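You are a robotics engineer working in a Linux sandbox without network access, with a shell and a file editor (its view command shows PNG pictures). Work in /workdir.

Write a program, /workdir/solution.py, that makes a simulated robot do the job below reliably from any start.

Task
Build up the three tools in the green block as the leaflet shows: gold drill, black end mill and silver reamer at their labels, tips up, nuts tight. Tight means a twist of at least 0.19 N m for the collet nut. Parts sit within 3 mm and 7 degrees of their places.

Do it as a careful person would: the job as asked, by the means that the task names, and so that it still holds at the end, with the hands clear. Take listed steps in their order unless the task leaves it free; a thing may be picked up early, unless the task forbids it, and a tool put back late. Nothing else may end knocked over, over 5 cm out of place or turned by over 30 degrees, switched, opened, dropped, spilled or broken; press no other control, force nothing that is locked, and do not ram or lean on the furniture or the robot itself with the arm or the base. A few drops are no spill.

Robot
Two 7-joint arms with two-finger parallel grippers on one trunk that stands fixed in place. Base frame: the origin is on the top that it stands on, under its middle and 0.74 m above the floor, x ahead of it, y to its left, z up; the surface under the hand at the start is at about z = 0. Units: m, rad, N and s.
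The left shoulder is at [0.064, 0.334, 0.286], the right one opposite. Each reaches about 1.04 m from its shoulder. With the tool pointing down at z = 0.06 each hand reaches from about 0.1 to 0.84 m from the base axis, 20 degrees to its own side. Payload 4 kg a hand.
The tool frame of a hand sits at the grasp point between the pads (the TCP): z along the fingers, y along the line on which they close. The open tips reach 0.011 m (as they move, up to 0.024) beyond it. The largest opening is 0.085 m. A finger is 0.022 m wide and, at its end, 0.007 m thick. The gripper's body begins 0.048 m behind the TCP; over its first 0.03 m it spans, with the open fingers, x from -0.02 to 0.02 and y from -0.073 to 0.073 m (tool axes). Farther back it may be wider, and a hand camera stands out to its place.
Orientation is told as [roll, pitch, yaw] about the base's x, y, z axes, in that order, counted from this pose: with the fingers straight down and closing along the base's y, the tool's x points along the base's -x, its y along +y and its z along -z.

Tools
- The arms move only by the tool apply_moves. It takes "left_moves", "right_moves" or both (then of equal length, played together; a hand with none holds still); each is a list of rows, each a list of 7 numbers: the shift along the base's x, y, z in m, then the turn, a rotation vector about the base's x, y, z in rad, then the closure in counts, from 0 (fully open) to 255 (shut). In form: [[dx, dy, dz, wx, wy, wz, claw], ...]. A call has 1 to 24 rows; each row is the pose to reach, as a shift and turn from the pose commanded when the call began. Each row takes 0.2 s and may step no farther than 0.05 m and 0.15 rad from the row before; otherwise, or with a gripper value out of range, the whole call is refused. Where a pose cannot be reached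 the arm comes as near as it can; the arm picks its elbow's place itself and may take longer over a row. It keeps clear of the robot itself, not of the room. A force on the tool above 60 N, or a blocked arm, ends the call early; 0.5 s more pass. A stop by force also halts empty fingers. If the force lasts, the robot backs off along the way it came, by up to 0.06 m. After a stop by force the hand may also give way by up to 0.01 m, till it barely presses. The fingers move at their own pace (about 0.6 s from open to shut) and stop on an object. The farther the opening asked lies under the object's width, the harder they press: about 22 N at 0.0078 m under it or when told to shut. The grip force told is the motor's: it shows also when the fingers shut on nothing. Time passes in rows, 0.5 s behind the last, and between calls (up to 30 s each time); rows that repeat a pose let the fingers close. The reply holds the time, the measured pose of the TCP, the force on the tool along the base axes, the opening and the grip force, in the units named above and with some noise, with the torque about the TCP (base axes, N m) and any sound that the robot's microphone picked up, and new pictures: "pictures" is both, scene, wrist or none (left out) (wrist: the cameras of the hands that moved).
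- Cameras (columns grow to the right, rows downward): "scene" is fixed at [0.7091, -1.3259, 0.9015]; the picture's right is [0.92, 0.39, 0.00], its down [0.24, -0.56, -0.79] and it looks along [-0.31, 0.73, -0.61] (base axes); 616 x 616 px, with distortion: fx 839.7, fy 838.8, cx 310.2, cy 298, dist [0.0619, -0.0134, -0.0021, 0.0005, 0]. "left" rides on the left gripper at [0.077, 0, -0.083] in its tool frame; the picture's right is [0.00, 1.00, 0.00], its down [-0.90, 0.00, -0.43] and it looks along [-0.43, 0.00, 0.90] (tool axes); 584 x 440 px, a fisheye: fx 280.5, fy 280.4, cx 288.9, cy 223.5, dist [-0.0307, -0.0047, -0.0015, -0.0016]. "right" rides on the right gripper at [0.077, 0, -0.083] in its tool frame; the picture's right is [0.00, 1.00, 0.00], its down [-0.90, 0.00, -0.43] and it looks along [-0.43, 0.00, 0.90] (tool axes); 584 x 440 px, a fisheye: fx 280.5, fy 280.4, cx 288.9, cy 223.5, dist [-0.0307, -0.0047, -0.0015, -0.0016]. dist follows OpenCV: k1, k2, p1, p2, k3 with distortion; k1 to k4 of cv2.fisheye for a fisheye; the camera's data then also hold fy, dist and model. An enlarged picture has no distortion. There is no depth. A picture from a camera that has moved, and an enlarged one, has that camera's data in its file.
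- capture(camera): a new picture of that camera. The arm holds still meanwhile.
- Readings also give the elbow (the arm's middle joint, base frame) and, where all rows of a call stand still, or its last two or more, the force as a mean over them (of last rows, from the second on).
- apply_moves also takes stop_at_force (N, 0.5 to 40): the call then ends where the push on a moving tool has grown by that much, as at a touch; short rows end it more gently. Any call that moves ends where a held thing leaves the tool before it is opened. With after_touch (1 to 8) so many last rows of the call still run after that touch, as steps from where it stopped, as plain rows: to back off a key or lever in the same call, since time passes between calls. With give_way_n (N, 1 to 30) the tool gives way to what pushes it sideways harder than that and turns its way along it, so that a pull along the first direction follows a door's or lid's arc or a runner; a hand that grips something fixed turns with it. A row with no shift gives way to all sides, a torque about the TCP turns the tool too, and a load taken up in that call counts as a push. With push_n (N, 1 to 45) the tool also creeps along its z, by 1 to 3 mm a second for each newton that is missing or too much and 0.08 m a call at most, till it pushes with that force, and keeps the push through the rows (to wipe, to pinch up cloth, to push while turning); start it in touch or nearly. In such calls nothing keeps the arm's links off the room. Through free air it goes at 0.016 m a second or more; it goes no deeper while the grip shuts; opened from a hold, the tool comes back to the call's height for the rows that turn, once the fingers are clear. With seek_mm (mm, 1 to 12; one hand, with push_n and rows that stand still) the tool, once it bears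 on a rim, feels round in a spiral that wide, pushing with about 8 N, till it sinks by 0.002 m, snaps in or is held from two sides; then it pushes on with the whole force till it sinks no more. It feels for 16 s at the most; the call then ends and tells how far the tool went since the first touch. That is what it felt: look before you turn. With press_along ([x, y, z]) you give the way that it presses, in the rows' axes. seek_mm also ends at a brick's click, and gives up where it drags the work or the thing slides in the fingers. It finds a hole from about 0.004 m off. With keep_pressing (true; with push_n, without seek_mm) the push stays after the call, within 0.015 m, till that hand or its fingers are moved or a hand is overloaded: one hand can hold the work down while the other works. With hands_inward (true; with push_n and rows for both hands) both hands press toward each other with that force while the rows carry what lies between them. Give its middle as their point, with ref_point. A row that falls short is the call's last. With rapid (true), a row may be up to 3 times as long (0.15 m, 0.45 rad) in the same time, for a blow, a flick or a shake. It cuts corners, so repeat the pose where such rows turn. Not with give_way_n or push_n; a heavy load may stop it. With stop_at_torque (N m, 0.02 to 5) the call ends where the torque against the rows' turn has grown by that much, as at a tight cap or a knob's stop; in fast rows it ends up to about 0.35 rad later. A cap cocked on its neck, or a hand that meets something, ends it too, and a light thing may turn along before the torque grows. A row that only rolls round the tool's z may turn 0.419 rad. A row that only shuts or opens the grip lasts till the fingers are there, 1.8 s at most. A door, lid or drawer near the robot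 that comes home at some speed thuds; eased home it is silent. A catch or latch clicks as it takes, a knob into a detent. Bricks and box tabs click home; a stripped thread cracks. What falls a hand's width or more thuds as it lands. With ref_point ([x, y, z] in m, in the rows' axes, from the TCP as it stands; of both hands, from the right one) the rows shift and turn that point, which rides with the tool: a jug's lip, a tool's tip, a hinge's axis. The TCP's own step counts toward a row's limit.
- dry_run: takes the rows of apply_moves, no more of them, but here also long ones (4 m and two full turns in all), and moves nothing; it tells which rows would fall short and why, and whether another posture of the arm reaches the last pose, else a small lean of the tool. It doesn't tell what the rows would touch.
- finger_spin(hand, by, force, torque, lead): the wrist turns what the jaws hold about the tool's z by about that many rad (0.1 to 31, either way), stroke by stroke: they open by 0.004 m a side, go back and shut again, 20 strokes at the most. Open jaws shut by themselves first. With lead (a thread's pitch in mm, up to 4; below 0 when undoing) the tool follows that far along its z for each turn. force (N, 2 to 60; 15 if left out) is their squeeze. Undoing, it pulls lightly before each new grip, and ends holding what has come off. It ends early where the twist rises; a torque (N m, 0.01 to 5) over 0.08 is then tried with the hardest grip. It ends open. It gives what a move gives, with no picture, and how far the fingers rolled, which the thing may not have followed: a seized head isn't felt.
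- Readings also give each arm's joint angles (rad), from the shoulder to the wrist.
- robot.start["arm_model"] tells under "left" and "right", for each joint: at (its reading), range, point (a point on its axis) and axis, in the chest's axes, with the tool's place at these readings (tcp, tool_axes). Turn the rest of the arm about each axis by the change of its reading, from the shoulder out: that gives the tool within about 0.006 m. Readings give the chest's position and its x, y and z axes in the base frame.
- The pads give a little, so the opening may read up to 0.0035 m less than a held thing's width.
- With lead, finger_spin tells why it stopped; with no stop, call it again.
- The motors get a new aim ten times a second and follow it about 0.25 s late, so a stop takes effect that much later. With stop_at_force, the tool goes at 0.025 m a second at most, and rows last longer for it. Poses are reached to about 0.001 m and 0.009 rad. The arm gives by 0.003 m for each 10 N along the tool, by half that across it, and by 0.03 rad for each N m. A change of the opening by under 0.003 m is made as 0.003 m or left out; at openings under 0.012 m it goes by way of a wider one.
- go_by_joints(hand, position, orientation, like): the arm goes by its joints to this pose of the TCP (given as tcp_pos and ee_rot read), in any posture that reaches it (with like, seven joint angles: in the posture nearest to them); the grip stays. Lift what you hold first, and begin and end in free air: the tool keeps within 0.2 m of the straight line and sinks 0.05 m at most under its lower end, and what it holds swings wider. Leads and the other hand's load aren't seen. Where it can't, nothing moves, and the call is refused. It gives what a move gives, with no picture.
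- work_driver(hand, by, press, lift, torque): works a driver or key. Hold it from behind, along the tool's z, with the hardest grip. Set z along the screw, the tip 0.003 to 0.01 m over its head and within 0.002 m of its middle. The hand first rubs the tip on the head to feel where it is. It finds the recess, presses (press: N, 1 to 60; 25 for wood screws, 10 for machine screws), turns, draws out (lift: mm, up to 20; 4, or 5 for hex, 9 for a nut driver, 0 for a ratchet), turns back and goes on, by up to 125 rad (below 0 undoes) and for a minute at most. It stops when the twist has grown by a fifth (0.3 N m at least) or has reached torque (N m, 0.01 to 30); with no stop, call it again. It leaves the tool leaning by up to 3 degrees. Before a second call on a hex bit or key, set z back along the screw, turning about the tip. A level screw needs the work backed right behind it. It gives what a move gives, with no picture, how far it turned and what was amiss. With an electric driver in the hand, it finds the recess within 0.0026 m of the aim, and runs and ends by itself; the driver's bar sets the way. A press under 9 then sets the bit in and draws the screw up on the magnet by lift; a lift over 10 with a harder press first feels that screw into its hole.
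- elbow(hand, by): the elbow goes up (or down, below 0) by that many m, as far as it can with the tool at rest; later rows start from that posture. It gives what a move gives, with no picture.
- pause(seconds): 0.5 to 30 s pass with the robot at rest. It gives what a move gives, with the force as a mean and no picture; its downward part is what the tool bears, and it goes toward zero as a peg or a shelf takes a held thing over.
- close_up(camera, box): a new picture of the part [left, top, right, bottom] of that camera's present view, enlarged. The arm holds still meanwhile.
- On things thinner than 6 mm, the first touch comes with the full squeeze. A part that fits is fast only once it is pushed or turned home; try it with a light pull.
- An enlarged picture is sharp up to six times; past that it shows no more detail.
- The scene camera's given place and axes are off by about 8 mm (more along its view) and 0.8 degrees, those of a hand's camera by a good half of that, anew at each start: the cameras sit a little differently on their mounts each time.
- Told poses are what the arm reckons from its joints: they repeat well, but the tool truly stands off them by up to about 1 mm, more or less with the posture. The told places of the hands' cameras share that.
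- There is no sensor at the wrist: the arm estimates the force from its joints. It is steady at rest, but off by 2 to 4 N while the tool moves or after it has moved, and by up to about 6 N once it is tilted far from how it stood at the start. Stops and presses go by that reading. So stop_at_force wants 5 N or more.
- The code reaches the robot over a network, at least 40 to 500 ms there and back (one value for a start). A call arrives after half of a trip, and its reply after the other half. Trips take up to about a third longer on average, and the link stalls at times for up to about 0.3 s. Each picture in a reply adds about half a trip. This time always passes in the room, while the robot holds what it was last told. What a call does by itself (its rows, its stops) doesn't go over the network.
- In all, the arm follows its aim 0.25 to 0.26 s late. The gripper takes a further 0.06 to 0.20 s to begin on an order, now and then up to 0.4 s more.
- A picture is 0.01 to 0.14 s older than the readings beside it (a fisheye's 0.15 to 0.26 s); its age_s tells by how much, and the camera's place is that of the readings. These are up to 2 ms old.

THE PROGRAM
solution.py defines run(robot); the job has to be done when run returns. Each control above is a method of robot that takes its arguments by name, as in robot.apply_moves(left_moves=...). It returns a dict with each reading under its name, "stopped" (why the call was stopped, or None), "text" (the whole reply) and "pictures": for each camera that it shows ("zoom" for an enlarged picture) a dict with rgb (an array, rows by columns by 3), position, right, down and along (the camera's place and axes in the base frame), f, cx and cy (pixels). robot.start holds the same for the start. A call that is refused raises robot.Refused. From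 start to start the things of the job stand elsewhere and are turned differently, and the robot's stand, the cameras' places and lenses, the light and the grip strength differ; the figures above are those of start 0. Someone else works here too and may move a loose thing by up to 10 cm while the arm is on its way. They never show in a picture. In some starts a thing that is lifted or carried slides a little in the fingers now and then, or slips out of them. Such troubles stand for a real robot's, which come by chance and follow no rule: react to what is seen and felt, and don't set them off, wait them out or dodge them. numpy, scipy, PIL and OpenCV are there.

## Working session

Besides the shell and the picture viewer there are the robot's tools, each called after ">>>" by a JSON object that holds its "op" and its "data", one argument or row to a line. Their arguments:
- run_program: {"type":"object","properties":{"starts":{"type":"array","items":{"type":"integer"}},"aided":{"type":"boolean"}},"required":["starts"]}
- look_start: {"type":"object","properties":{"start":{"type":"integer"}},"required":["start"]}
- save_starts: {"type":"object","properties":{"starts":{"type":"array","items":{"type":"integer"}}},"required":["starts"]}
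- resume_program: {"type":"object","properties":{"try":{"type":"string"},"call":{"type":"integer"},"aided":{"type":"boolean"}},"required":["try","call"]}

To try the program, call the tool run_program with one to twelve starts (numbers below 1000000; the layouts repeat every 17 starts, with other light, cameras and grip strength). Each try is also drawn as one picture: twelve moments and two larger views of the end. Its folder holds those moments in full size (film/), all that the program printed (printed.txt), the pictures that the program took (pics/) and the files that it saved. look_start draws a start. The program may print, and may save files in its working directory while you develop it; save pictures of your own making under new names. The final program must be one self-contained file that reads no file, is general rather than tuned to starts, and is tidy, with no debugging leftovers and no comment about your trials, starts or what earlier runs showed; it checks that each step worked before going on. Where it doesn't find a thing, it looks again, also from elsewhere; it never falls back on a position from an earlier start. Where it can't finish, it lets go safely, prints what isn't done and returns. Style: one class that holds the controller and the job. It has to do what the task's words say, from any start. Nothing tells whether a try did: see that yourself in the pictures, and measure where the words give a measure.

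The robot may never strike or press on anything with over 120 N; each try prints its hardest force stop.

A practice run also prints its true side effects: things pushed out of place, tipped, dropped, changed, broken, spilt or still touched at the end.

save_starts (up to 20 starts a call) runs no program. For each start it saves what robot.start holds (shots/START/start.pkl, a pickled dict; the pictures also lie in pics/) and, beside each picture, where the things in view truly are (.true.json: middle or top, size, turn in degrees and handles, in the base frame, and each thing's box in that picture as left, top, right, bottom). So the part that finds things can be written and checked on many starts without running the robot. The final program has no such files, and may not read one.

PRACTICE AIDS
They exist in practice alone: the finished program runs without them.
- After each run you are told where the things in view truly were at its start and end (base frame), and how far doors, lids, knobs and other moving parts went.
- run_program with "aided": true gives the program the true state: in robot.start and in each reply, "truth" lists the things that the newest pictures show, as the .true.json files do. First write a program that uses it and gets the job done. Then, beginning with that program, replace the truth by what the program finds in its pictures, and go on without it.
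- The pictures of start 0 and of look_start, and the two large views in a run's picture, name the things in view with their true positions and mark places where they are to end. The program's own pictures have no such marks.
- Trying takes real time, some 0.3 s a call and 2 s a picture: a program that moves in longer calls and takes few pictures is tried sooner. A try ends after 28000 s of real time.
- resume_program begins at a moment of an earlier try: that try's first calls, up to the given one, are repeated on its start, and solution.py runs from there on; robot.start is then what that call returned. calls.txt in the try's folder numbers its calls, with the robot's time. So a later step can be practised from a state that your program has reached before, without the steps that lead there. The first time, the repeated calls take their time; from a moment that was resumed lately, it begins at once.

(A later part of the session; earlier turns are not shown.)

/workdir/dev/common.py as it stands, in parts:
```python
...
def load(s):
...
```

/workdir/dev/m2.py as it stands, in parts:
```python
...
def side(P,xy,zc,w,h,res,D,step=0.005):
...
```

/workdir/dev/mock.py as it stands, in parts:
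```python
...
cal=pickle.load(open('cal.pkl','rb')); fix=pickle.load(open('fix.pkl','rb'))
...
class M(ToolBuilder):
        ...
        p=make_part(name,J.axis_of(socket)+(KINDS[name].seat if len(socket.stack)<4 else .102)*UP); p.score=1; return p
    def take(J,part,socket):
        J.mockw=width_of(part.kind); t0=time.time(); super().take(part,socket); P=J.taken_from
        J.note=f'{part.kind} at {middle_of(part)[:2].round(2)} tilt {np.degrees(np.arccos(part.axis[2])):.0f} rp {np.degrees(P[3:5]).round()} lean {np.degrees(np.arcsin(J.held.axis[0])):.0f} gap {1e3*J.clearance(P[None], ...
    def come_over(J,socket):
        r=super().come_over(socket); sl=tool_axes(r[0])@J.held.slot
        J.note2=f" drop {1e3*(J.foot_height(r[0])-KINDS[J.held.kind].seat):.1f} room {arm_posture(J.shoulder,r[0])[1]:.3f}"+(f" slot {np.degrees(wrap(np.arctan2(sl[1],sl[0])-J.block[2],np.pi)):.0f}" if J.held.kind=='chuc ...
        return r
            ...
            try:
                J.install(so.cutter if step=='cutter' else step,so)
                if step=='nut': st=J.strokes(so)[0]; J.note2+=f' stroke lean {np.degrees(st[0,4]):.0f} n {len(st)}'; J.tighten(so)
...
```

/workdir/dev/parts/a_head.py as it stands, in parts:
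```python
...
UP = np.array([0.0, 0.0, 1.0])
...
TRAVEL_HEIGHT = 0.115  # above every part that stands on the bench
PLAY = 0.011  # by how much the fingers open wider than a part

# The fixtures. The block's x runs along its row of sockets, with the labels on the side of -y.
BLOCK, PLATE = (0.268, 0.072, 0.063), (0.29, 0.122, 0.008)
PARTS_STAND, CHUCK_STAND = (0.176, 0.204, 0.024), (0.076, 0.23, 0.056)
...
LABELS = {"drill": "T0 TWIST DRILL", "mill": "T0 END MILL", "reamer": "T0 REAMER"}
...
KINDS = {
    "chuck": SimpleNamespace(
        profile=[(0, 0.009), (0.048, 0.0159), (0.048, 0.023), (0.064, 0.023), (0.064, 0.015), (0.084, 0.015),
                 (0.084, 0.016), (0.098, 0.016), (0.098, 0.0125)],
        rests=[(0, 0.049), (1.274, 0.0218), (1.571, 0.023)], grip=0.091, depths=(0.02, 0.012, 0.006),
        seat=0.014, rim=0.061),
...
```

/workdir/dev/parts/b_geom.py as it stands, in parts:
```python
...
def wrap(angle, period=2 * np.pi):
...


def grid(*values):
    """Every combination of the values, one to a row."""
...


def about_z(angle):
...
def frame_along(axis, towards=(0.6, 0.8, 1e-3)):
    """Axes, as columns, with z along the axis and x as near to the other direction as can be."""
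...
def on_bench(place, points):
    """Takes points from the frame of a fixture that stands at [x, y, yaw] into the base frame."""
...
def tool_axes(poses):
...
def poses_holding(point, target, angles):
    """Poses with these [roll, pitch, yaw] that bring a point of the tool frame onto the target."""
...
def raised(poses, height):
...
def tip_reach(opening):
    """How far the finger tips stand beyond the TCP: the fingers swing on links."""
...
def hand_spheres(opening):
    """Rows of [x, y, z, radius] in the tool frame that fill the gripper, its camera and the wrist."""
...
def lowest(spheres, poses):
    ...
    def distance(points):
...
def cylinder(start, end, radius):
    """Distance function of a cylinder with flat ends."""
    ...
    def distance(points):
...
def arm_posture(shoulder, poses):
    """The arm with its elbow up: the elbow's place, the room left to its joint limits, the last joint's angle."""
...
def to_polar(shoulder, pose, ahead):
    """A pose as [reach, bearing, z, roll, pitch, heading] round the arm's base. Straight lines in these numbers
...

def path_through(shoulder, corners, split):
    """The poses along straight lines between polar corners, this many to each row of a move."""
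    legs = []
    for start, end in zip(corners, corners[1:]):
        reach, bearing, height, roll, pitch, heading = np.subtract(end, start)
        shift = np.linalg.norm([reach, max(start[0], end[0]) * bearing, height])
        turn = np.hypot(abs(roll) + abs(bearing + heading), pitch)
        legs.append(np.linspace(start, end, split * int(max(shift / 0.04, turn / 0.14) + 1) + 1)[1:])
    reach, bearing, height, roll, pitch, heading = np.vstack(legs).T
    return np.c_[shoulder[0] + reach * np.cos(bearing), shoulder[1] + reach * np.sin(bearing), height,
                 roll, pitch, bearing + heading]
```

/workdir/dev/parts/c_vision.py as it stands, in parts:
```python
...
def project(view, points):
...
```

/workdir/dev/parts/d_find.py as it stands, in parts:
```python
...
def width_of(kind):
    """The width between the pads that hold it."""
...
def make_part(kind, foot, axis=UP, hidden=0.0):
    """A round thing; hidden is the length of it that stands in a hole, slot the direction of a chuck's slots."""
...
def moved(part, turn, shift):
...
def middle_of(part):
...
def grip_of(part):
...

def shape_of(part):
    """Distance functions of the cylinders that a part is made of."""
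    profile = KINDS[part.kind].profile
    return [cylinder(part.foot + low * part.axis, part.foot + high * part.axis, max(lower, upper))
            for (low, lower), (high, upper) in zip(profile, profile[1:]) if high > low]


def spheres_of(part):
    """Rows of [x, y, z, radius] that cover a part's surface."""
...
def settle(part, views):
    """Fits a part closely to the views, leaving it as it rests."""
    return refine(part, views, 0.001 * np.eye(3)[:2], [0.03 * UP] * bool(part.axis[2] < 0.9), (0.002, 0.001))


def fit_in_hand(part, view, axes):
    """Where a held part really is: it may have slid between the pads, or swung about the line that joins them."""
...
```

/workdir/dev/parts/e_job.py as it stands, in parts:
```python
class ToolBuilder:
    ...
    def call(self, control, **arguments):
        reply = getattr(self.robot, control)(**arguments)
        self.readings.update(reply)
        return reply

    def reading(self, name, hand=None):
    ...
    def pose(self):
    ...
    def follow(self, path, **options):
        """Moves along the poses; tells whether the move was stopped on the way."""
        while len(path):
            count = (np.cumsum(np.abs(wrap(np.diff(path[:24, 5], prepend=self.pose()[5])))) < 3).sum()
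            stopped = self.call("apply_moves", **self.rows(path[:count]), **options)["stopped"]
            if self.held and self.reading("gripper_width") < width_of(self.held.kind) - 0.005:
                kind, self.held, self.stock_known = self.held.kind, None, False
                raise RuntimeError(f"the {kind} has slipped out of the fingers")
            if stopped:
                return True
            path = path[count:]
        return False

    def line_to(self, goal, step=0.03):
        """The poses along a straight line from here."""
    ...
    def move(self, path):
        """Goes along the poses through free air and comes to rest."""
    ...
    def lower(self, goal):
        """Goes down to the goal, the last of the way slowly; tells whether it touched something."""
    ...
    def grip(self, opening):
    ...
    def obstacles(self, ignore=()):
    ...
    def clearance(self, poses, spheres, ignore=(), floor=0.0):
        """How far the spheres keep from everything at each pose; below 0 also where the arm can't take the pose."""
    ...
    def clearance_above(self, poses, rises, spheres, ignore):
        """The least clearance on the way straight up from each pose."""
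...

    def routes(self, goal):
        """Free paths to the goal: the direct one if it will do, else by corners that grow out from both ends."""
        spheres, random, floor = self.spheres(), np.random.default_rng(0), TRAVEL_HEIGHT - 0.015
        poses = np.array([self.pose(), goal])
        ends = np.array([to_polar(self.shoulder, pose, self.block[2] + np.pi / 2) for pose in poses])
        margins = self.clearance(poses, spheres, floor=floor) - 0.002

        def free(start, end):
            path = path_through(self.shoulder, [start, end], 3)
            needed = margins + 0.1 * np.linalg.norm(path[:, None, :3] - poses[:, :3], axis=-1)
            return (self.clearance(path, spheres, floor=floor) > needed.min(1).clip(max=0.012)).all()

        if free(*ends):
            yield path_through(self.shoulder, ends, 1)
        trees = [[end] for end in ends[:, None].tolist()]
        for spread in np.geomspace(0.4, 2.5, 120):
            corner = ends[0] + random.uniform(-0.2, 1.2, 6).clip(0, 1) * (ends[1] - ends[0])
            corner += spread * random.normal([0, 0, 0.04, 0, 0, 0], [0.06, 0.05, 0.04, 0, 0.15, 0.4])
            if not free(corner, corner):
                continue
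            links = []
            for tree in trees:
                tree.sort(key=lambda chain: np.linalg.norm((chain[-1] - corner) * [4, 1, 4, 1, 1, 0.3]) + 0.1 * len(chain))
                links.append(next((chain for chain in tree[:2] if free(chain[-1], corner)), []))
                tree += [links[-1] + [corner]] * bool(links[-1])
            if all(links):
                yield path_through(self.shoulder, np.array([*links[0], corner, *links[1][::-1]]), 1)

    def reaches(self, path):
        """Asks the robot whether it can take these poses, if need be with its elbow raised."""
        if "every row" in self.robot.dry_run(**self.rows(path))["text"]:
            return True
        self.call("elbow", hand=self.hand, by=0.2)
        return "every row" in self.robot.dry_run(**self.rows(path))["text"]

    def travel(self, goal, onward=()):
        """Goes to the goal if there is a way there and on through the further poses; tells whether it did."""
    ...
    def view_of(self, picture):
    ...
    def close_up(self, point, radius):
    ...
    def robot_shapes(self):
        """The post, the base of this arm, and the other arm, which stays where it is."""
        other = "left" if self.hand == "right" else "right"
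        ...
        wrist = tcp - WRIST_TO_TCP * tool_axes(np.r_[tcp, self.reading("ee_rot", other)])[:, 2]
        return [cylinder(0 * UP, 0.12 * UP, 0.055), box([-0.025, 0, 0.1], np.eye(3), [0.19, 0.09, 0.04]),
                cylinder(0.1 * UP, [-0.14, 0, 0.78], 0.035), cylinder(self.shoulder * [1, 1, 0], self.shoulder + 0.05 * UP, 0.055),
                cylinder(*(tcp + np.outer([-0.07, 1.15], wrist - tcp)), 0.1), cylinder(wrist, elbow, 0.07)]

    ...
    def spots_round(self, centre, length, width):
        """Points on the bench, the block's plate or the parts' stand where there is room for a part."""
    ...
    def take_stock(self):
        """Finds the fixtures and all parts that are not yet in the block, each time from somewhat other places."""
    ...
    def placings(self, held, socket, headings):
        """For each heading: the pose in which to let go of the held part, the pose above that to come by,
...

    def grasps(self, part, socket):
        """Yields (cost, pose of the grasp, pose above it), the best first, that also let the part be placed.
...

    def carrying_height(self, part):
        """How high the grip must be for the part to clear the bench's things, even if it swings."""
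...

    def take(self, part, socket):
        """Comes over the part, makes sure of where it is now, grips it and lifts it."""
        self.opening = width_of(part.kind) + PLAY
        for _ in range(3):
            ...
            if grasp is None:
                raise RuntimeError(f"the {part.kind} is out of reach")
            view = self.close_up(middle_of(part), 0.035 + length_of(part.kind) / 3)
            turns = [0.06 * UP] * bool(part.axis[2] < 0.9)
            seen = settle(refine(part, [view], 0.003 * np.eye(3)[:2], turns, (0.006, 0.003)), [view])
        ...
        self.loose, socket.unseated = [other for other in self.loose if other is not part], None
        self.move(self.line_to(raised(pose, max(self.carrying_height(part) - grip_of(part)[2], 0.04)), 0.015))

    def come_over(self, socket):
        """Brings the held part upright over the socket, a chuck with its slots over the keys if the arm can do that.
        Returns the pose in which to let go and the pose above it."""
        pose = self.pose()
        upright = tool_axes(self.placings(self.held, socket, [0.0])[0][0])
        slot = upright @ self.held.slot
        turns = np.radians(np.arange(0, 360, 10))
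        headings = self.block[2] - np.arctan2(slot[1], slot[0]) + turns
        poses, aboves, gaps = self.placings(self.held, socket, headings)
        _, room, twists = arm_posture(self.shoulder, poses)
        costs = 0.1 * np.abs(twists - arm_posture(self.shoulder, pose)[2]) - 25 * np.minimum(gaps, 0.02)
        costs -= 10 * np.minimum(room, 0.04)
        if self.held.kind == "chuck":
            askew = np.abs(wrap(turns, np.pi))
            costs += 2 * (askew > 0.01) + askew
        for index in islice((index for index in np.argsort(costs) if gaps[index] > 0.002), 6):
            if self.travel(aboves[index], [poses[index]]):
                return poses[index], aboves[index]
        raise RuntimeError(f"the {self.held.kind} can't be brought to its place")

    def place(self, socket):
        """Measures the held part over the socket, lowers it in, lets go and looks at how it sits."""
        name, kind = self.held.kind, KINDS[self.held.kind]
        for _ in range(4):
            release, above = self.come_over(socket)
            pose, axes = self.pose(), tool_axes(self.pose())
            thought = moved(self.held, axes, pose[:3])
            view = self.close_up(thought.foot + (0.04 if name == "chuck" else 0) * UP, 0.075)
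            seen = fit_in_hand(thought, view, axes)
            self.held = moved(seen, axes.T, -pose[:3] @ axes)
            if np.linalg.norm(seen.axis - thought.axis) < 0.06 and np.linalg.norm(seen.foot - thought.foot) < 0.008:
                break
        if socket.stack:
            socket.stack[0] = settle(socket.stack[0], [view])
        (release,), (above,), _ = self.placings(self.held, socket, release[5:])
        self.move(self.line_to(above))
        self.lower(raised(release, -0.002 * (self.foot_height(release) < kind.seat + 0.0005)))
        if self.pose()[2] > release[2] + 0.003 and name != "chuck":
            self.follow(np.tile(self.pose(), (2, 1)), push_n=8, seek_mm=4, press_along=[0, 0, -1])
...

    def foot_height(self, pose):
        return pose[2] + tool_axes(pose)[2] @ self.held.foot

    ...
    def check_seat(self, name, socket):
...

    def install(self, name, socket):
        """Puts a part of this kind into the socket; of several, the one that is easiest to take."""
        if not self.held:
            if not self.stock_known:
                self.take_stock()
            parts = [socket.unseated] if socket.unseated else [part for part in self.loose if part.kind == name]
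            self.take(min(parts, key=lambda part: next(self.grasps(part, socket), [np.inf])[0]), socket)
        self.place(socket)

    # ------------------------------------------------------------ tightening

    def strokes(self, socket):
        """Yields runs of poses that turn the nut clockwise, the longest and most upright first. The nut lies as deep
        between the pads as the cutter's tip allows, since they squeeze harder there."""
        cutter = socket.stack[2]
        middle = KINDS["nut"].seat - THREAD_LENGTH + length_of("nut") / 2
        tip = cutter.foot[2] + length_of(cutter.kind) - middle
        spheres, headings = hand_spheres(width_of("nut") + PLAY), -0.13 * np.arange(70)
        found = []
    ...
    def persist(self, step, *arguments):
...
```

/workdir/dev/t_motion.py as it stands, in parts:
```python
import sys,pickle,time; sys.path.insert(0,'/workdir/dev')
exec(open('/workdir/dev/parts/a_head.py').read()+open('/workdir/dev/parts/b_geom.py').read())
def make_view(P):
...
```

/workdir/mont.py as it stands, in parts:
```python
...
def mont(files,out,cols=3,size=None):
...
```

View /workdir/pics/m.png

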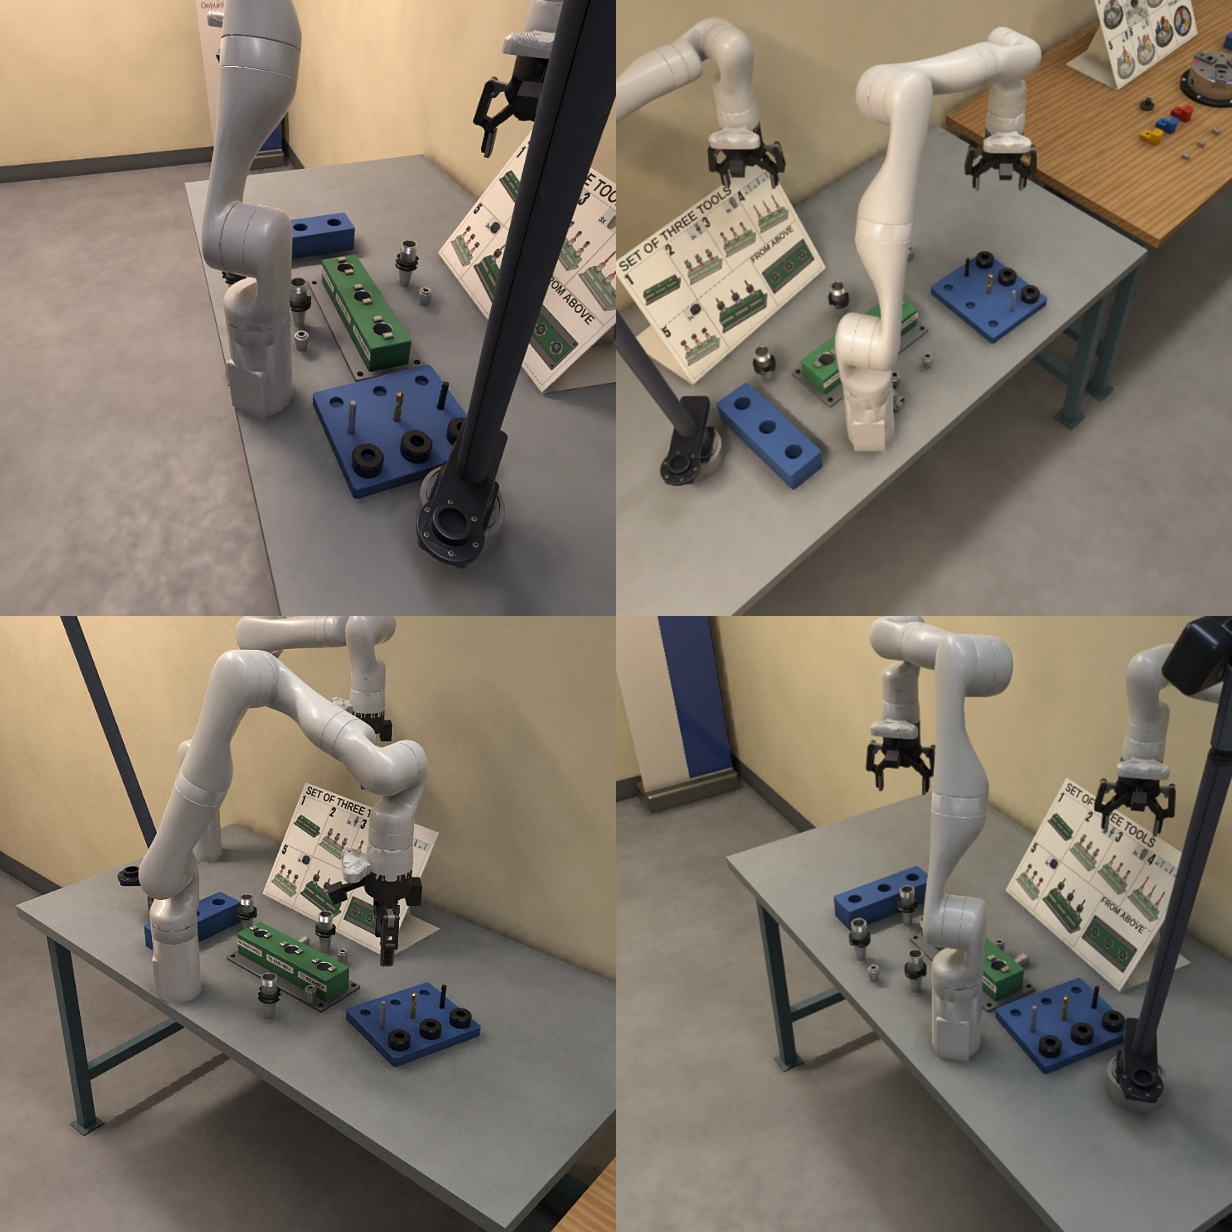

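```bash
cd /workdir/dev && python3 - <<'E'
s=open('parts/e_job.py').read()
a=s.index("    def routes(self, goal):"); b=s.index("    def reaches(self, path):")
new='''    def routes(self, goal):
        """Free paths to the goal. If it can't be reached directly, straight legs branch out from both ends."""
        spheres, random, floor = self.spheres(), np.random.default_rng(0), TRAVEL_HEIGHT - 0.015
        poses = np.array([self.pose(), goal])
        ends = np.array([to_polar(self.shoulder, pose, self.block[2] + np.pi / 2) for pose in poses])
        margins = self.clearance(poses, spheres, floor=floor) - 0.002

        def advance(start, end):
            line = polar_line(start, end, 3)
            path = from_polar(self.shoulder, line)
            needed = (margins + 0.1 * np.linalg.norm(path[:, None, :3] - poses[:, :3], axis=-1)).min(1)
            blocked = self.clearance(path, spheres, floor=floor) < np.minimum(needed, 0.012)
            return [start, *line][int(0.7 * blocked.argmax())] if blocked.any() else end

        trees, target = [[[end]] for end in ends], ends[1]
        for attempt, spread in enumerate(np.geomspace(0.5, 2.5, 150)):
            for tree in trees[::(-1) ** attempt]:
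                chain = min(tree, key=lambda chain: np.linalg.norm((chain[-1] - target) * [4, 1, 4, 1, 1, 0.4]))
                target = advance(chain[-1], target)
                tree.append([*chain, target])
            if trees[0][-1][-1] is trees[1][-1][-1]:
                corners, legs = trees[0][-1] + trees[1][-1][-2::-1], []
                while len(corners) > 1:
                    skip = next((index for index in range(len(corners) - 1, 1, -1)
                                 if advance(corners[0], corners[index]) is corners[index]), 1)
                    legs, corners = legs + [polar_line(corners[0], corners[skip], 1)], corners[skip:]
                yield from_polar(self.shoulder, np.vstack(legs))
                trees = [tree[:1] for tree in trees]
            target = ends[0] + random.uniform(-0.2, 1.2, 6).clip(0, 1) * (ends[1] - ends[0])
            target += spread * random.normal([0, 0, 0.04, 0, 0, 0], [0.06, 0.05, 0.04, 0, 0.15, 0.4])

'''
s=s[:a]+new+s[b:]
open('parts/e_job.py','w').write(s)
s=open('parts/b_geom.py').read()
a=s.index("def path_through")
s=s[:a]+'''def polar_line(start, end, split):
    """Polar poses along a straight line, this many to each row of a move."""
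    reach, bearing, height, roll, pitch, heading = end - start
    shift = np.linalg.norm([reach, max(start[0], end[0]) * bearing, height])
    turn = np.hypot(abs(roll) + abs(bearing + heading), pitch)
    return np.linspace(start, end, split * int(max(shift / 0.04, turn / 0.14) + 1) + 1)[1:]


def from_polar(shoulder, line):
    reach, bearing, height, roll, pitch, heading = line.T
    return np.c_[shoulder[0] + reach * np.cos(bearing), shoulder[1] + reach * np.sin(bearing), height,
                 roll, pitch, bearing + heading]
'''
open('parts/b_geom.py','w').write(s)
E
time python3 q.py | tail -12;  LOOK=1 python3 mock.py 3 | cut -c1-170
```

```text
[0.235 0.366 0.   ] 18
-0.15 [ 0.2355  0.3661  0.0941 -0.     -0.1745 -2.9147] [0.0066 0.015 ] 2 [ 0.1792  0.203   0.1382 -0.     -0.1745  3.1655]
-0.13 [ 0.236   0.3662  0.0939 -0.     -0.3491 -2.9147] [0.0066 0.015 ] 2 [ 0.1797  0.203   0.1389 -0.     -0.3491  3.1655]
-0.1 [ 0.2355  0.3658  0.0941 -0.     -0.1745  2.6704] [0.0066 0.015 ] 2 [ 0.1791  0.201   0.1382 -0.     -0.1745  2.4694]
[0.449 0.241 0.   ] 18
-0.5 [ 0.449   0.241   0.0941  0.      0.     -2.2166] [0.0066 0.015 ] 2 [ 0.3991 -0.2249  0.1368  0.      0.      4.2915]
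-0.49 [ 0.449   0.241   0.0941  0.      0.     -1.693 ] [0.0066 0.015 ] 2 [ 0.3991 -0.2249  0.1368  0.      0.      4.8151]
-0.48 [ 0.449   0.241   0.0941  0.     -0.     -1.1694] [0.0066 0.015 ] 2 [ 0.3991 -0.2249  0.1368  0.     -0.      5.3387]
[0.247 0.516 0.   ] 18
-0.48 [ 0.247   0.516   0.0941  0.      0.     -1.2915] [0.0066 0.015 ] 2 [0.2638 0.7827 0.1368 0.     0.     4.2089]
-0.47 [ 0.247   0.516   0.0941  0.      0.     -1.8151] [0.0066 0.015 ] 1 [0.2638 0.7827 0.1368 0.     0.     3.6853]
-0.46 [ 0.247   0.516   0.0941 -0.      0.     -2.3387] [0.0066 0.015 ] 1 [ 0.2638  0.7827  0.1368 -0.      0.      3.1617]
== start 3 left
  looks: sim 41 cpu 3
  +0.00 chuck at [0.45 0.24] tilt 0 rp [0. 0.] lean 0 gap 38.4  drop -0.0 room 0.028 slot 0 [sim 32 cpu 2.2]
  -0.10 chuck at [0.25 0.52] tilt 0 rp [0. 0.] lean 0 gap 72.4  drop -0.0 room 0.045 slot 0 [sim 31 cpu 1.2]
  +0.10 chuck at [0.24 0.37] tilt 0 rp [ -0. -10.] lean -10 gap 47.7  drop -0.0 room 0.021 slot 0 [sim 31 cpu 0.9]
  +0.00 collet at [0.2  0.43] tilt 0 rp [ -0. -20.] lean -20 gap 18.4  drop 7.5 room 0.077 [sim 32 cpu 1.1]
  -0.10 collet at [0.41 0.18] tilt 0 rp [  0. -10.] lean -10 gap 19.9  drop 6.1 room 0.054 [sim 29 cpu 0.5]
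  +0.10 collet at [0.18 0.33] tilt 0 rp [  0. -30.] lean -30 gap 17.3  drop 8.6 room 0.072 [sim 30 cpu 0.5]
  +0.00 mill at [0.15 0.07] tilt 0 rp [-0.  0.] lean 0 gap 19.7  drop 0.0 room 0.055 [sim 30 cpu 1.4]
  -0.10 drill at [0.09 0.12] tilt 0 rp [ -0. -10.] lean -10 gap 17.8  drop 0.0 room 0.074 [sim 31 cpu 2.3]
  +0.10 reamer at [0.04 0.17] tilt 0 rp [ -0. -20.] lean -20 gap 15.9  drop -0.0 room 0.070 [sim 31 cpu 1.0]
  +0.00 nut at [0.11 0.03] tilt 0 rp [0. 0.] lean 0 gap 4.9  drop 0.0 room 0.041 stroke lean 0 n 21 [sim 65 cpu 1.7]
  -0.10 nut at [0.   0.13] tilt 0 rp [ 0. 10.] lean 10 gap 3.3  drop -0.0 room 0.039 stroke lean 0 n 21 [sim 78 cpu 2.2]
  +0.10 FAIL nut the nut is out of reach  
  total sim 463 calls 169
real	0m14.480s
user	0m14.365s
sys	0m0.103s
```

```bash
cd /workdir/dev && cat > q.py <<'E'
from mock import *
ims=[]
for s in(3,7,16):
    Ps=load(s); x=cal[s]
    W=[view_of(P,x[3:]) for P in Ps if P['tag']=='wide']
    W.sort(key=lambda v:np.linalg.norm(v.eye[:2]))
    for v in W[:2]:
        c=project(v,np.array([0,0,.08])); k=110; lo=np.clip(c-k,0,np.array([584,440])-2*k).astype(int)
        im=cv2.resize(v.rgb[lo[1]:lo[1]+2*k,lo[0]:lo[0]+2*k],None,fx=2.5,fy=2.5,interpolation=cv2.INTER_CUBIC)
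        im=np.clip((im/255.)**.6*255,0,255).astype(np.uint8)
        def line(X,col):
            u=(project(v,np.array(X,float))-lo+.5)*2.5; cv2.polylines(im,[u.astype(np.int32)],True,col,1,cv2.LINE_AA)
        for z in(.08,.12): line([[-.12,-.045,z],[.07,-.045,z],[.07,.045,z],[-.12,.045,z]],(255,0,0))
        line(about_z(np.linspace(0,6.28,30))[:,0]*.055,(0,255,0))
        ims.append(im); print(s,v.eye)
mont(ims,'/workdir/pics/m.png',3)
E
python3 q.py
```

```text
3 [0.2421 0.1656 0.3533]
3 [0.2421 0.1656 0.3533]
7 [0.0688 0.117  0.3486]
7 [ 0.1496 -0.0317  0.3487]
16 [0.0826 0.0332 0.3527]
16 [0.0235 0.1846 0.3533]
```

View /workdir/pics/m.png

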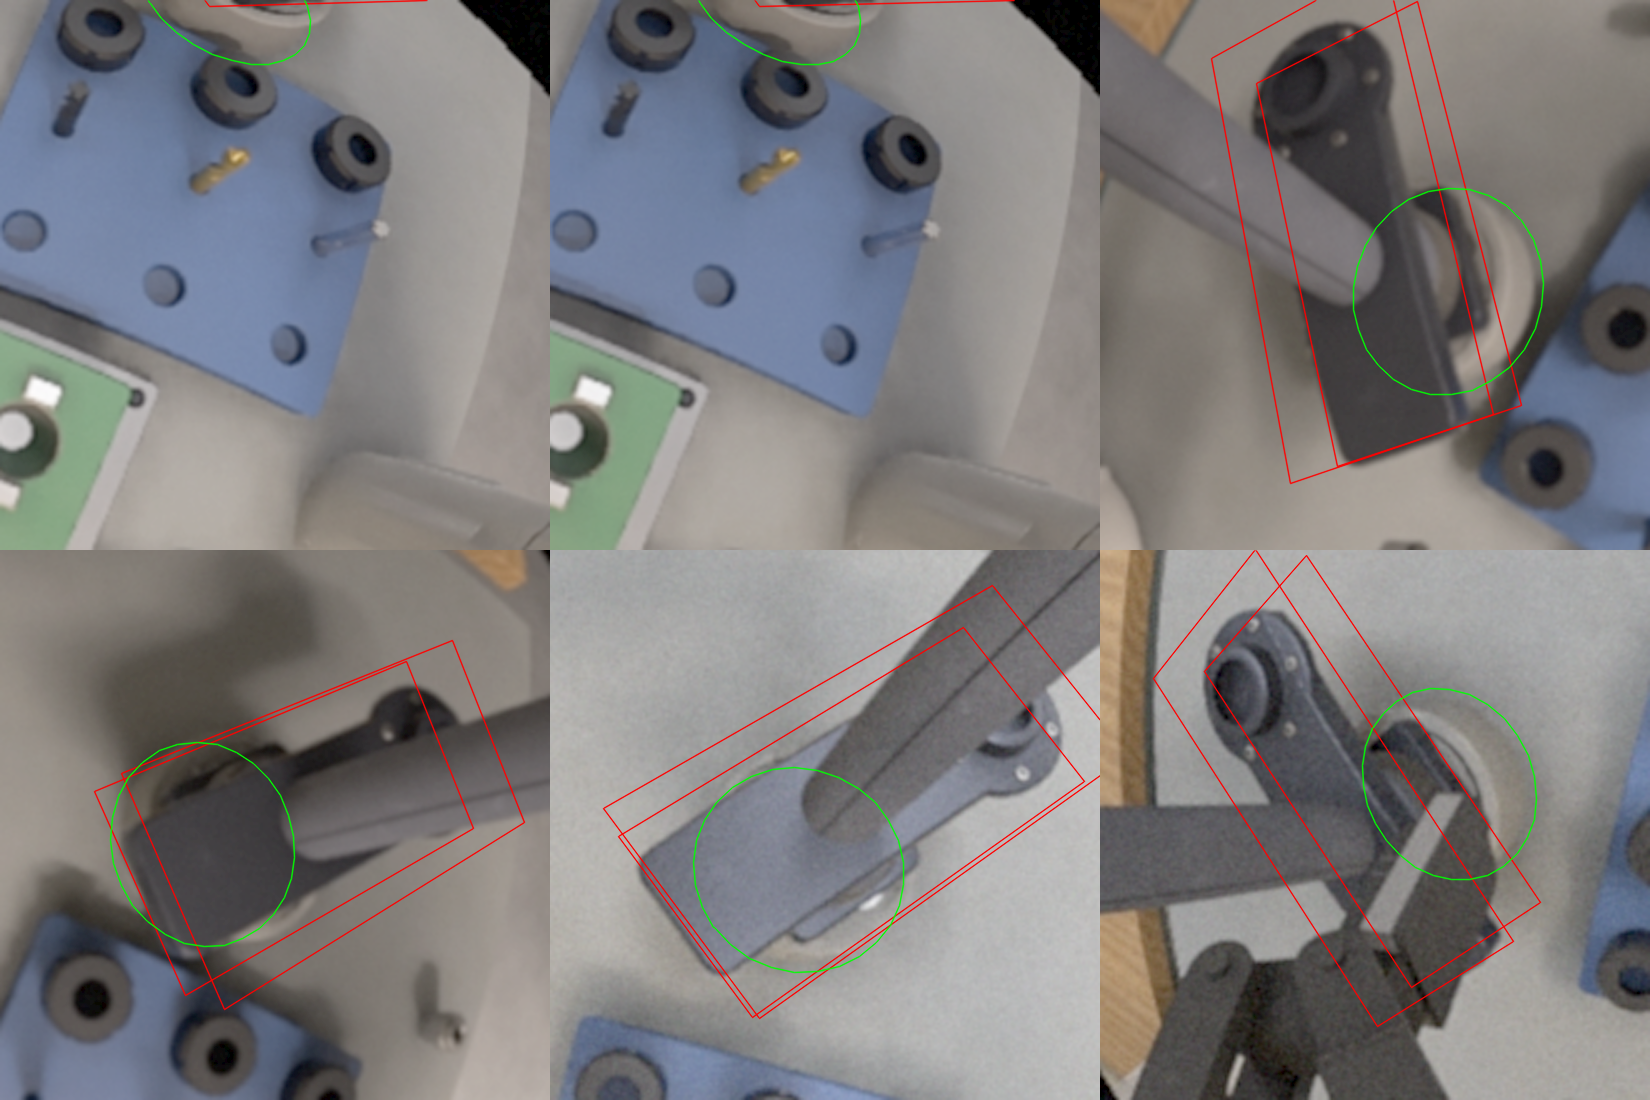

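```bash
cd /workdir/dev && sed -i 's/for z in(.08,.12): line.*/for z in(.10,.122): line([[-.12,-.029,z],[.066,-.029,z],[.066,.029,z],[-.12,.029,z]],(255,0,0))\n        line([[-.033,-.038,.085],[.033,-.038,.085],[.033,.038,.085],[-.033,.038,.085]],(0,255,255)); line(about_z(np.linspace(0,6.28,30))[:,0]*.05+.045*UP,(255,255,0))\n        for z in (.14,.2,.26,.32): line(about_z(np.linspace(0,6.28,30))[:,0]*.018+[-(z-.12)*.2-.0,0,z],(255,0,255))/; s/for s in(3,7,16)/for s in(7,16,1)/' q.py && python3 q.py
```

```text
7 [0.0688 0.117  0.3486]
7 [ 0.1496 -0.0317  0.3487]
16 [0.0826 0.0332 0.3527]
16 [0.0235 0.1846 0.3533]
1 [ 0.0719 -0.0871  0.3415]
1 [0.1639 0.0541 0.3417]
```

View /workdir/pics/m.png

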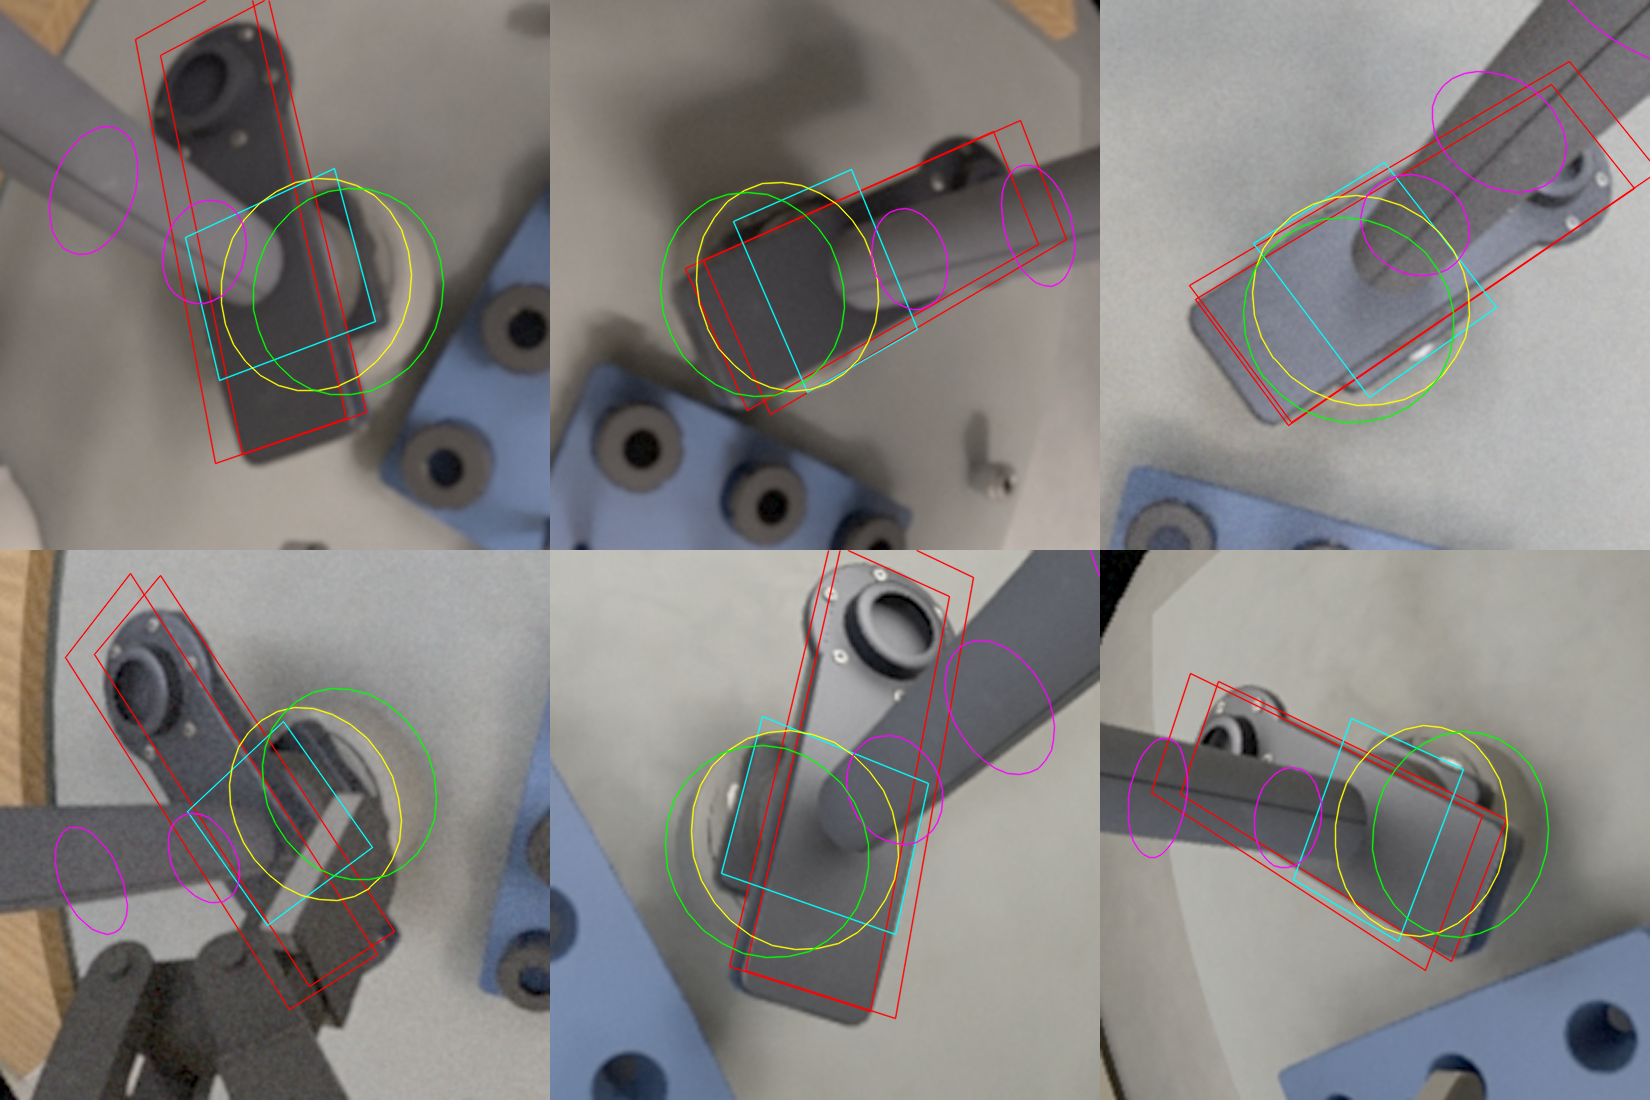

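```bash
cd /workdir/dev && python3 - <<'E'
s=open('parts/e_job.py').read()
def rep(a,b,cnt=1):
    global s
    assert s.count(a)>=1,a
    s=s.replace(a,b)
def block(start,end,new):
    global s
    a=s.index(start); b=s.index(end); s=s[:a]+new+s[b:]
rep('''        return [cylinder(0 * UP, 0.12 * UP, 0.055), box([-0.025, 0, 0.1], np.eye(3), [0.19, 0.09, 0.04]),
                cylinder(0.1 * UP, [-0.14, 0, 0.78], 0.035), cylinder(self.shoulder * [1, 1, 0], self.shoulder + 0.05 * UP, 0.055),
''','''        return [cylinder(0 * UP, 0.085 * UP, 0.054), box([-0.022, 0, 0.088], np.eye(3), [0.196, 0.066, 0.04]),
                cylinder(0.1 * UP, [-0.14, 0, 0.78], 0.026),
                cylinder(self.shoulder * [1, 1, 0], self.shoulder + 0.05 * UP, 0.052),
''')
block("    def grasps(self, part, socket):","    def carrying_height",'''    def grasps(self, part, socket=None):
        """Yields (cost, pose of the grasp, pose above it), the best first; with a socket, only such as let the part
        be placed there. The pads lie along the part; the hand may lean over it and come from any side."""
        kind, spheres = KINDS[part.kind], hand_spheres(width_of(part.kind) + PLAY)
        choices = grid(kind.depths, HEADINGS - np.pi, HEADINGS)
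        frame = frame_along(part.axis, UP if is_lying(part) else part.slot)
        turns = frame @ Rotation.from_euler("yz", choices[:, 1:]).as_matrix()
        depth, lean, _ = choices.T
        overlap = depth * np.abs(np.sin(lean)) + 0.011 * np.abs(np.cos(lean))
        usable = (turns[:, 2, 2] > np.cos(MOST_LEAN)) & (overlap > 0.003) & ((np.abs(lean) < MOST_LEAN) | (not socket))
        (depth, lean, side), turns = choices[usable].T, turns[usable]
        if not usable.any():
            return
        points = np.outer(tip_reach(width_of(part.kind)) - depth, UP)
        poses = poses_holding(points, grip_of(part), Rotation.from_matrix(turns).as_euler("xyz"))
        _, room, twist = arm_posture(self.shoulder, poses)
        costs = np.maximum(np.abs(lean) * bool(socket), np.arccos(turns[:, 2, 2].clip(-1, 1)))
        costs += 30 * (kind.depths[0] - depth) - 5 * np.minimum(room, 0.04)
        costs += 0.02 * np.abs(twist - arm_posture(self.shoulder, self.pose())[2])
        order = np.flatnonzero(room > 0)[np.argsort(costs[room > 0])]
        askew = np.rint((side - np.arctan2(*(part.slot @ frame)[1::-1])) / HEADINGS[1]).astype(int)
        rises = max(TRAVEL_HEIGHT, spheres_of(part)[:, 2].max() + 0.012) - lowest(spheres, poses)

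        @lru_cache(maxsize=None)
        def free_headings(reach, lean):
            axis = np.array([np.sin(lean), 0, -np.cos(lean)])
            held = make_part(part.kind, reach * UP - kind.grip * axis, axis)
            return self.placings(held, socket, self.block[2] + HEADINGS)[2] > 0.004

        for first in range(0, len(order), 110):
            batch, found = order[first:first + 110], []
            lifts = np.maximum(rises[batch], self.carrying_height(part) - grip_of(part)[2])
            gaps = self.clearance_above(poses[batch], lifts, spheres, [part])
            for index, gap in zip(batch[gaps > 0.001], gaps[gaps > 0.001]):
                free = free_headings(points[index, 2], lean[index]) if socket else np.ones(len(HEADINGS))
                keyed = part.kind != "chuck" or free[askew[index] % 18::18].any()
                if free.any():
                    cost = costs[index] - 25 * min(gap, 0.012) + 0.5 * (not keyed)
                    found.append((cost, poses[index], raised(poses[index], rises[index])))
            yield from sorted(found, key=lambda grasp: grasp[0])

''')
rep('''    def take(self, part, socket):
        """Comes over the part, makes sure of where it is now, grips it and lifts it."""''','''    def take(self, part, socket=None):
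        """Comes over the part, makes sure of where it is now, grips it and lifts it; tells whether it was in reach."""''')
rep('''                raise RuntimeError(f"the {part.kind} is out of reach")
            view''','''                return False
            view''')
rep("turns = [0.06 * UP] * bool(part.axis[2] < 0.9)","turns = [0.06 * UP] * is_lying(part)")
rep('''        self.move(self.line_to(raised(pose, max(self.carrying_height(part) - grip_of(part)[2], 0.04)), 0.015))
''','''        self.move(self.line_to(raised(pose, max(self.carrying_height(part) - grip_of(part)[2], 0.04)), 0.015))
        if is_lying(part):
            self.measure_held()
        return True

    def measure_held(self):
        """Looks at how the part lies in the hand; returns the close-up, and whether it lay much as thought."""
        pose, axes = self.pose(), tool_axes(self.pose())
        thought = moved(self.held, axes, pose[:3])
        view = self.close_up(thought.foot + 0.04 * (thought.kind == "chuck") * thought.axis, 0.075)
        seen = fit_in_hand(thought, view, axes)
        self.held = moved(seen, axes.T, -pose[:3] @ axes)
        return view, np.linalg.norm(seen.axis - thought.axis) < 0.06 and np.linalg.norm(seen.foot - thought.foot) < 0.008

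    def set_down(self, socket):
        """Puts the held part down in the open, as upright as the hand can, and turned so that it is easy to take."""
        lean, choices = np.arctan2(self.held.axis[0], -self.held.axis[2]), []
        tilt, height = min((rest for rest in KINDS[self.held.kind].rests if rest[0] or self.held.kind not in LABELS),
                           key=lambda rest: rest[0] + 10 * max(abs(abs(lean) - rest[0]) - 0.9, 0))
        angles = grid([0], [lean - np.copysign(tilt, lean)], HEADINGS[::3])
        spots = self.spots_round(on_bench(self.block, [0, -0.03, 0]), 0.7, 0.28) + height * UP
        spaces = np.min([distance(spots) for distance in self.obstacles()], axis=0)
        for _ in range(6):
            spot = spots[spaces.argmax()]
            spaces[np.linalg.norm(spots - spot, axis=1) < 0.06] = 0
            poses = poses_holding(middle_of(self.held), spot, angles)
            for pose in poses[self.clearance_above(raised(poses, 0.004), 0.15, self.spheres(), ()) > 0.001]:
                part = moved(self.held, tool_axes(pose), pose[:3])
                choices.append((next(self.grasps(part, socket), [9])[0], pose, part))
        for _, pose, part in sorted(choices, key=lambda choice: choice[0])[:8]:
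            above = raised(pose, self.carrying_height(part) - grip_of(part)[2])
            if self.travel(above, [pose]):
                self.lower(raised(pose, 0.001))
                self.let_go(above)
                return self.loose.append(part)
        raise RuntimeError(f"there is no room to put the {self.held.kind} down")

    def let_go(self, above):
        opening, self.held = width_of(self.held.kind) + PLAY, None
        self.grip(opening)
        self.move(self.line_to(above, 0.015))
''')
block("    def come_over(self, socket):","    def foot_height",'''    def come_over(self, socket):
        """Brings the held part upright over the socket, a chuck with its slots over the keys if the arm can do that.
        Tells whether it got there."""
        if -self.held.axis[2] < np.cos(MOST_LEAN + 0.1):
            return False
        slot = tool_axes(self.placings(self.held, socket, [0.0])[0][0]) @ self.held.slot
        poses, aboves, gaps = self.placings(self.held, socket, self.block[2] - np.arctan2(slot[1], slot[0]) + HEADINGS)
        _, room, twists = arm_posture(self.shoulder, poses)
        costs = 0.1 * np.abs(twists - arm_posture(self.shoulder, self.pose())[2])
        costs -= 25 * np.minimum(gaps, 0.02) + 10 * np.minimum(room, 0.04)
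        if self.held.kind == "chuck":
            askew = np.abs(wrap(HEADINGS, np.pi))
            costs += 2 * (askew > 0.01) + askew
        best = [index for index in np.argsort(costs) if gaps[index] > 0.002]
        return any(self.travel(aboves[index], [poses[index]]) for index in best[:6])

    def place(self, socket):
        """Measures the held part over the socket, lowers it in and lets go; tells whether the socket was in reach."""
        name, kind = self.held.kind, KINDS[self.held.kind]
        for _ in range(4):
            if not self.come_over(socket):
                return False
            view, as_thought = self.measure_held()
            if as_thought:
                break
        if socket.stack:
            socket.stack[0] = settle(socket.stack[0], [view])
        (release,), (above,), _ = self.placings(self.held, socket, self.pose()[5:])
        self.move(self.line_to(above))
        self.lower(raised(release, -0.002 * (self.foot_height(release) < kind.seat + 0.0005)))
        if self.pose()[2] > release[2] + 0.003 and name != "chuck":
            self.follow(np.tile(self.pose(), (2, 1)), push_n=8, seek_mm=4, press_along=[0, 0, -1])
        if self.foot_height(self.pose()) > max(kind.rim - 0.004, kind.seat + 0.008):
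            raise RuntimeError(f"the {name} does not go in")
        self.let_go(above)
        return True

''')
block("    def install(self, name, socket):","    # ------------------------------------------------------------ tightening",'''    def install(self, name, socket):
        """Puts a part of this kind into the socket; of several, the one that is easiest to take.
        If it lies awkwardly, it is first put down anew; if it is hemmed in, its neighbour is."""
        if not self.held:
            if not self.stock_known:
                self.take_stock()
            parts = [socket.unseated] if socket.unseated else [part for part in self.loose if part.kind == name]
            part = min(parts, key=lambda part: next(self.grasps(part, socket), [np.inf])[0])
            near = [other for other in self.loose if np.linalg.norm(middle_of(other) - middle_of(part)) < 0.09]
            near.sort(key=lambda other: np.linalg.norm(other.foot - part.foot))
            if not self.take(part, socket) and not any(self.take(other) for other in near):
                raise RuntimeError(f"the {name} is out of reach")
        if self.held.kind != name or not self.place(socket):
            self.set_down(socket if self.held.kind == name else None)
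            raise RuntimeError(f"the {name} could not be taken as it lay")
        self.check_seat(name, socket)

''')
open('parts/e_job.py','w').write(s)
s=open('parts/d_find.py').read()
rep('''def shape_of(part):''','''def is_lying(part):
    return bool(abs(part.axis[2]) < 0.9)


def shape_of(part):''')
rep("[0.03 * UP] * bool(part.axis[2] < 0.9)","[0.03 * UP] * is_lying(part)")
open('parts/d_find.py','w').write(s)
s=open('parts/a_head.py').read()
rep('''PLAY = 0.011  # by how much the fingers open wider than a part
''','''PLAY = 0.011  # by how much the fingers open wider than a part
MOST_LEAN = 1.25  # of a hand that takes or places a part
HEADINGS = np.radians(np.arange(0, 360, 10))
''')
open('parts/a_head.py','w').write(s)
s=open('mock.py').read()
rep("    def take(J,part,socket):\n        J.mockw=width_of(part.kind); t0=time.time(); super().take(part,socket); P=J.taken_from\n        J.note=","    def take(J,part,socket=None):\n        J.mockw=width_of(part.kind)\n        if not super().take(part,socket): return False\n        P=J.taken_from\n        J.note+=' '+")
rep("np.arcsin(J.held.axis[0])","np.arctan2(J.held.axis[0],-J.held.axis[2])")
rep("[0]:.1f}'\n    def come","[0]:.1f}'\n        return True\n    def come")
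rep("r=super().come_over(socket); sl=","if not super().come_over(socket): return False\n        r=J.placings(J.held,socket,J.pose()[5:])[0]; sl=")
rep("        return r\n","        return True\n")
rep("J.install(so.cutter if step=='cutter' else step,so)","J.persist(J.install,so.cutter if step=='cutter' else step,so)")
open('mock.py','w').write(s)
E
export LOOK=1; (timeout 550 python3 mock.py 3 4 9 > o1.txt 2>&1 & timeout 550 python3 mock.py 5 16 10 > o2.txt 2>&1; wait); cat o1.txt o2.txt | grep -v "tilt 0 rp \[ *-\?0\. *-\?[12]\?0\.\] lean -\?[12]\?0 gap [0-9]*.[0-9]  drop" | cut -c1-270
```

```text
== start 3 left
  looks: sim 42 cpu 3
  +0.10  collet at [0.18 0.33] tilt 0 rp [  0. -30.] lean -30 gap 17.3  drop 8.6 room 0.072 [sim 30 cpu 0.5]
  total sim 524 calls 198
== start 4 right
  looks: sim 36 cpu 1
Traceback (most recent call last):
  File "/workdir/dev/mock.py", line 80, in <module>
    J.persist(J.install,so.cutter if step=='cutter' else step,so)
    ~~~~~~~~~^^^^^^^^^^^^^^^^^^^^^^^^^^^^^^^^^^^^^^^^^^^^^^^^^^^^
  File "/workdir/dev/parts/e_job.py", line 674, in persist
    return step(*arguments)
  File "/workdir/dev/parts/e_job.py", line 596, in install
    if not self.take(part, socket) and not any(self.take(other) for other in near):
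                                           ~~~^^^^^^^^^^^^^^^^^^^^^^^^^^^^^^^^^^^^
  File "/workdir/dev/parts/e_job.py", line 596, in <genexpr>
    if not self.take(part, socket) and not any(self.take(other) for other in near):
                                               ~~~~~~~~~^^^^^^^
  File "/workdir/dev/mock.py", line 51, in take
    if not super().take(part,socket): return False
           ~~~~~~~~~~~~^^^^^^^^^^^^^
  File "/workdir/dev/parts/e_job.py", line 477, in take
    self.loose, socket.unseated = [other for other in self.loose if other is not part], None
                ^^^^^^^^^^^^^^^
AttributeError: 'NoneType' object has no attribute 'unseated' and no __dict__ for setting new attributes
== start 5 right
  looks: sim 32 cpu 0
Traceback (most recent call last):
  File "/workdir/dev/mock.py", line 80, in <module>
    J.persist(J.install,so.cutter if step=='cutter' else step,so)
    ~~~~~~~~~^^^^^^^^^^^^^^^^^^^^^^^^^^^^^^^^^^^^^^^^^^^^^^^^^^^^
  File "/workdir/dev/parts/e_job.py", line 674, in persist
    return step(*arguments)
  File "/workdir/dev/parts/e_job.py", line 596, in install
    if not self.take(part, socket) and not any(self.take(other) for other in near):
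                                           ~~~^^^^^^^^^^^^^^^^^^^^^^^^^^^^^^^^^^^^
  File "/workdir/dev/parts/e_job.py", line 596, in <genexpr>
    if not self.take(part, socket) and not any(self.take(other) for other in near):
                                               ~~~~~~~~~^^^^^^^
  File "/workdir/dev/mock.py", line 51, in take
    if not super().take(part,socket): return False
           ~~~~~~~~~~~~^^^^^^^^^^^^^
  File "/workdir/dev/parts/e_job.py", line 477, in take
    self.loose, socket.unseated = [other for other in self.loose if other is not part], None
                ^^^^^^^^^^^^^^^
AttributeError: 'NoneType' object has no attribute 'unseated' and no __dict__ for setting new attributes
```

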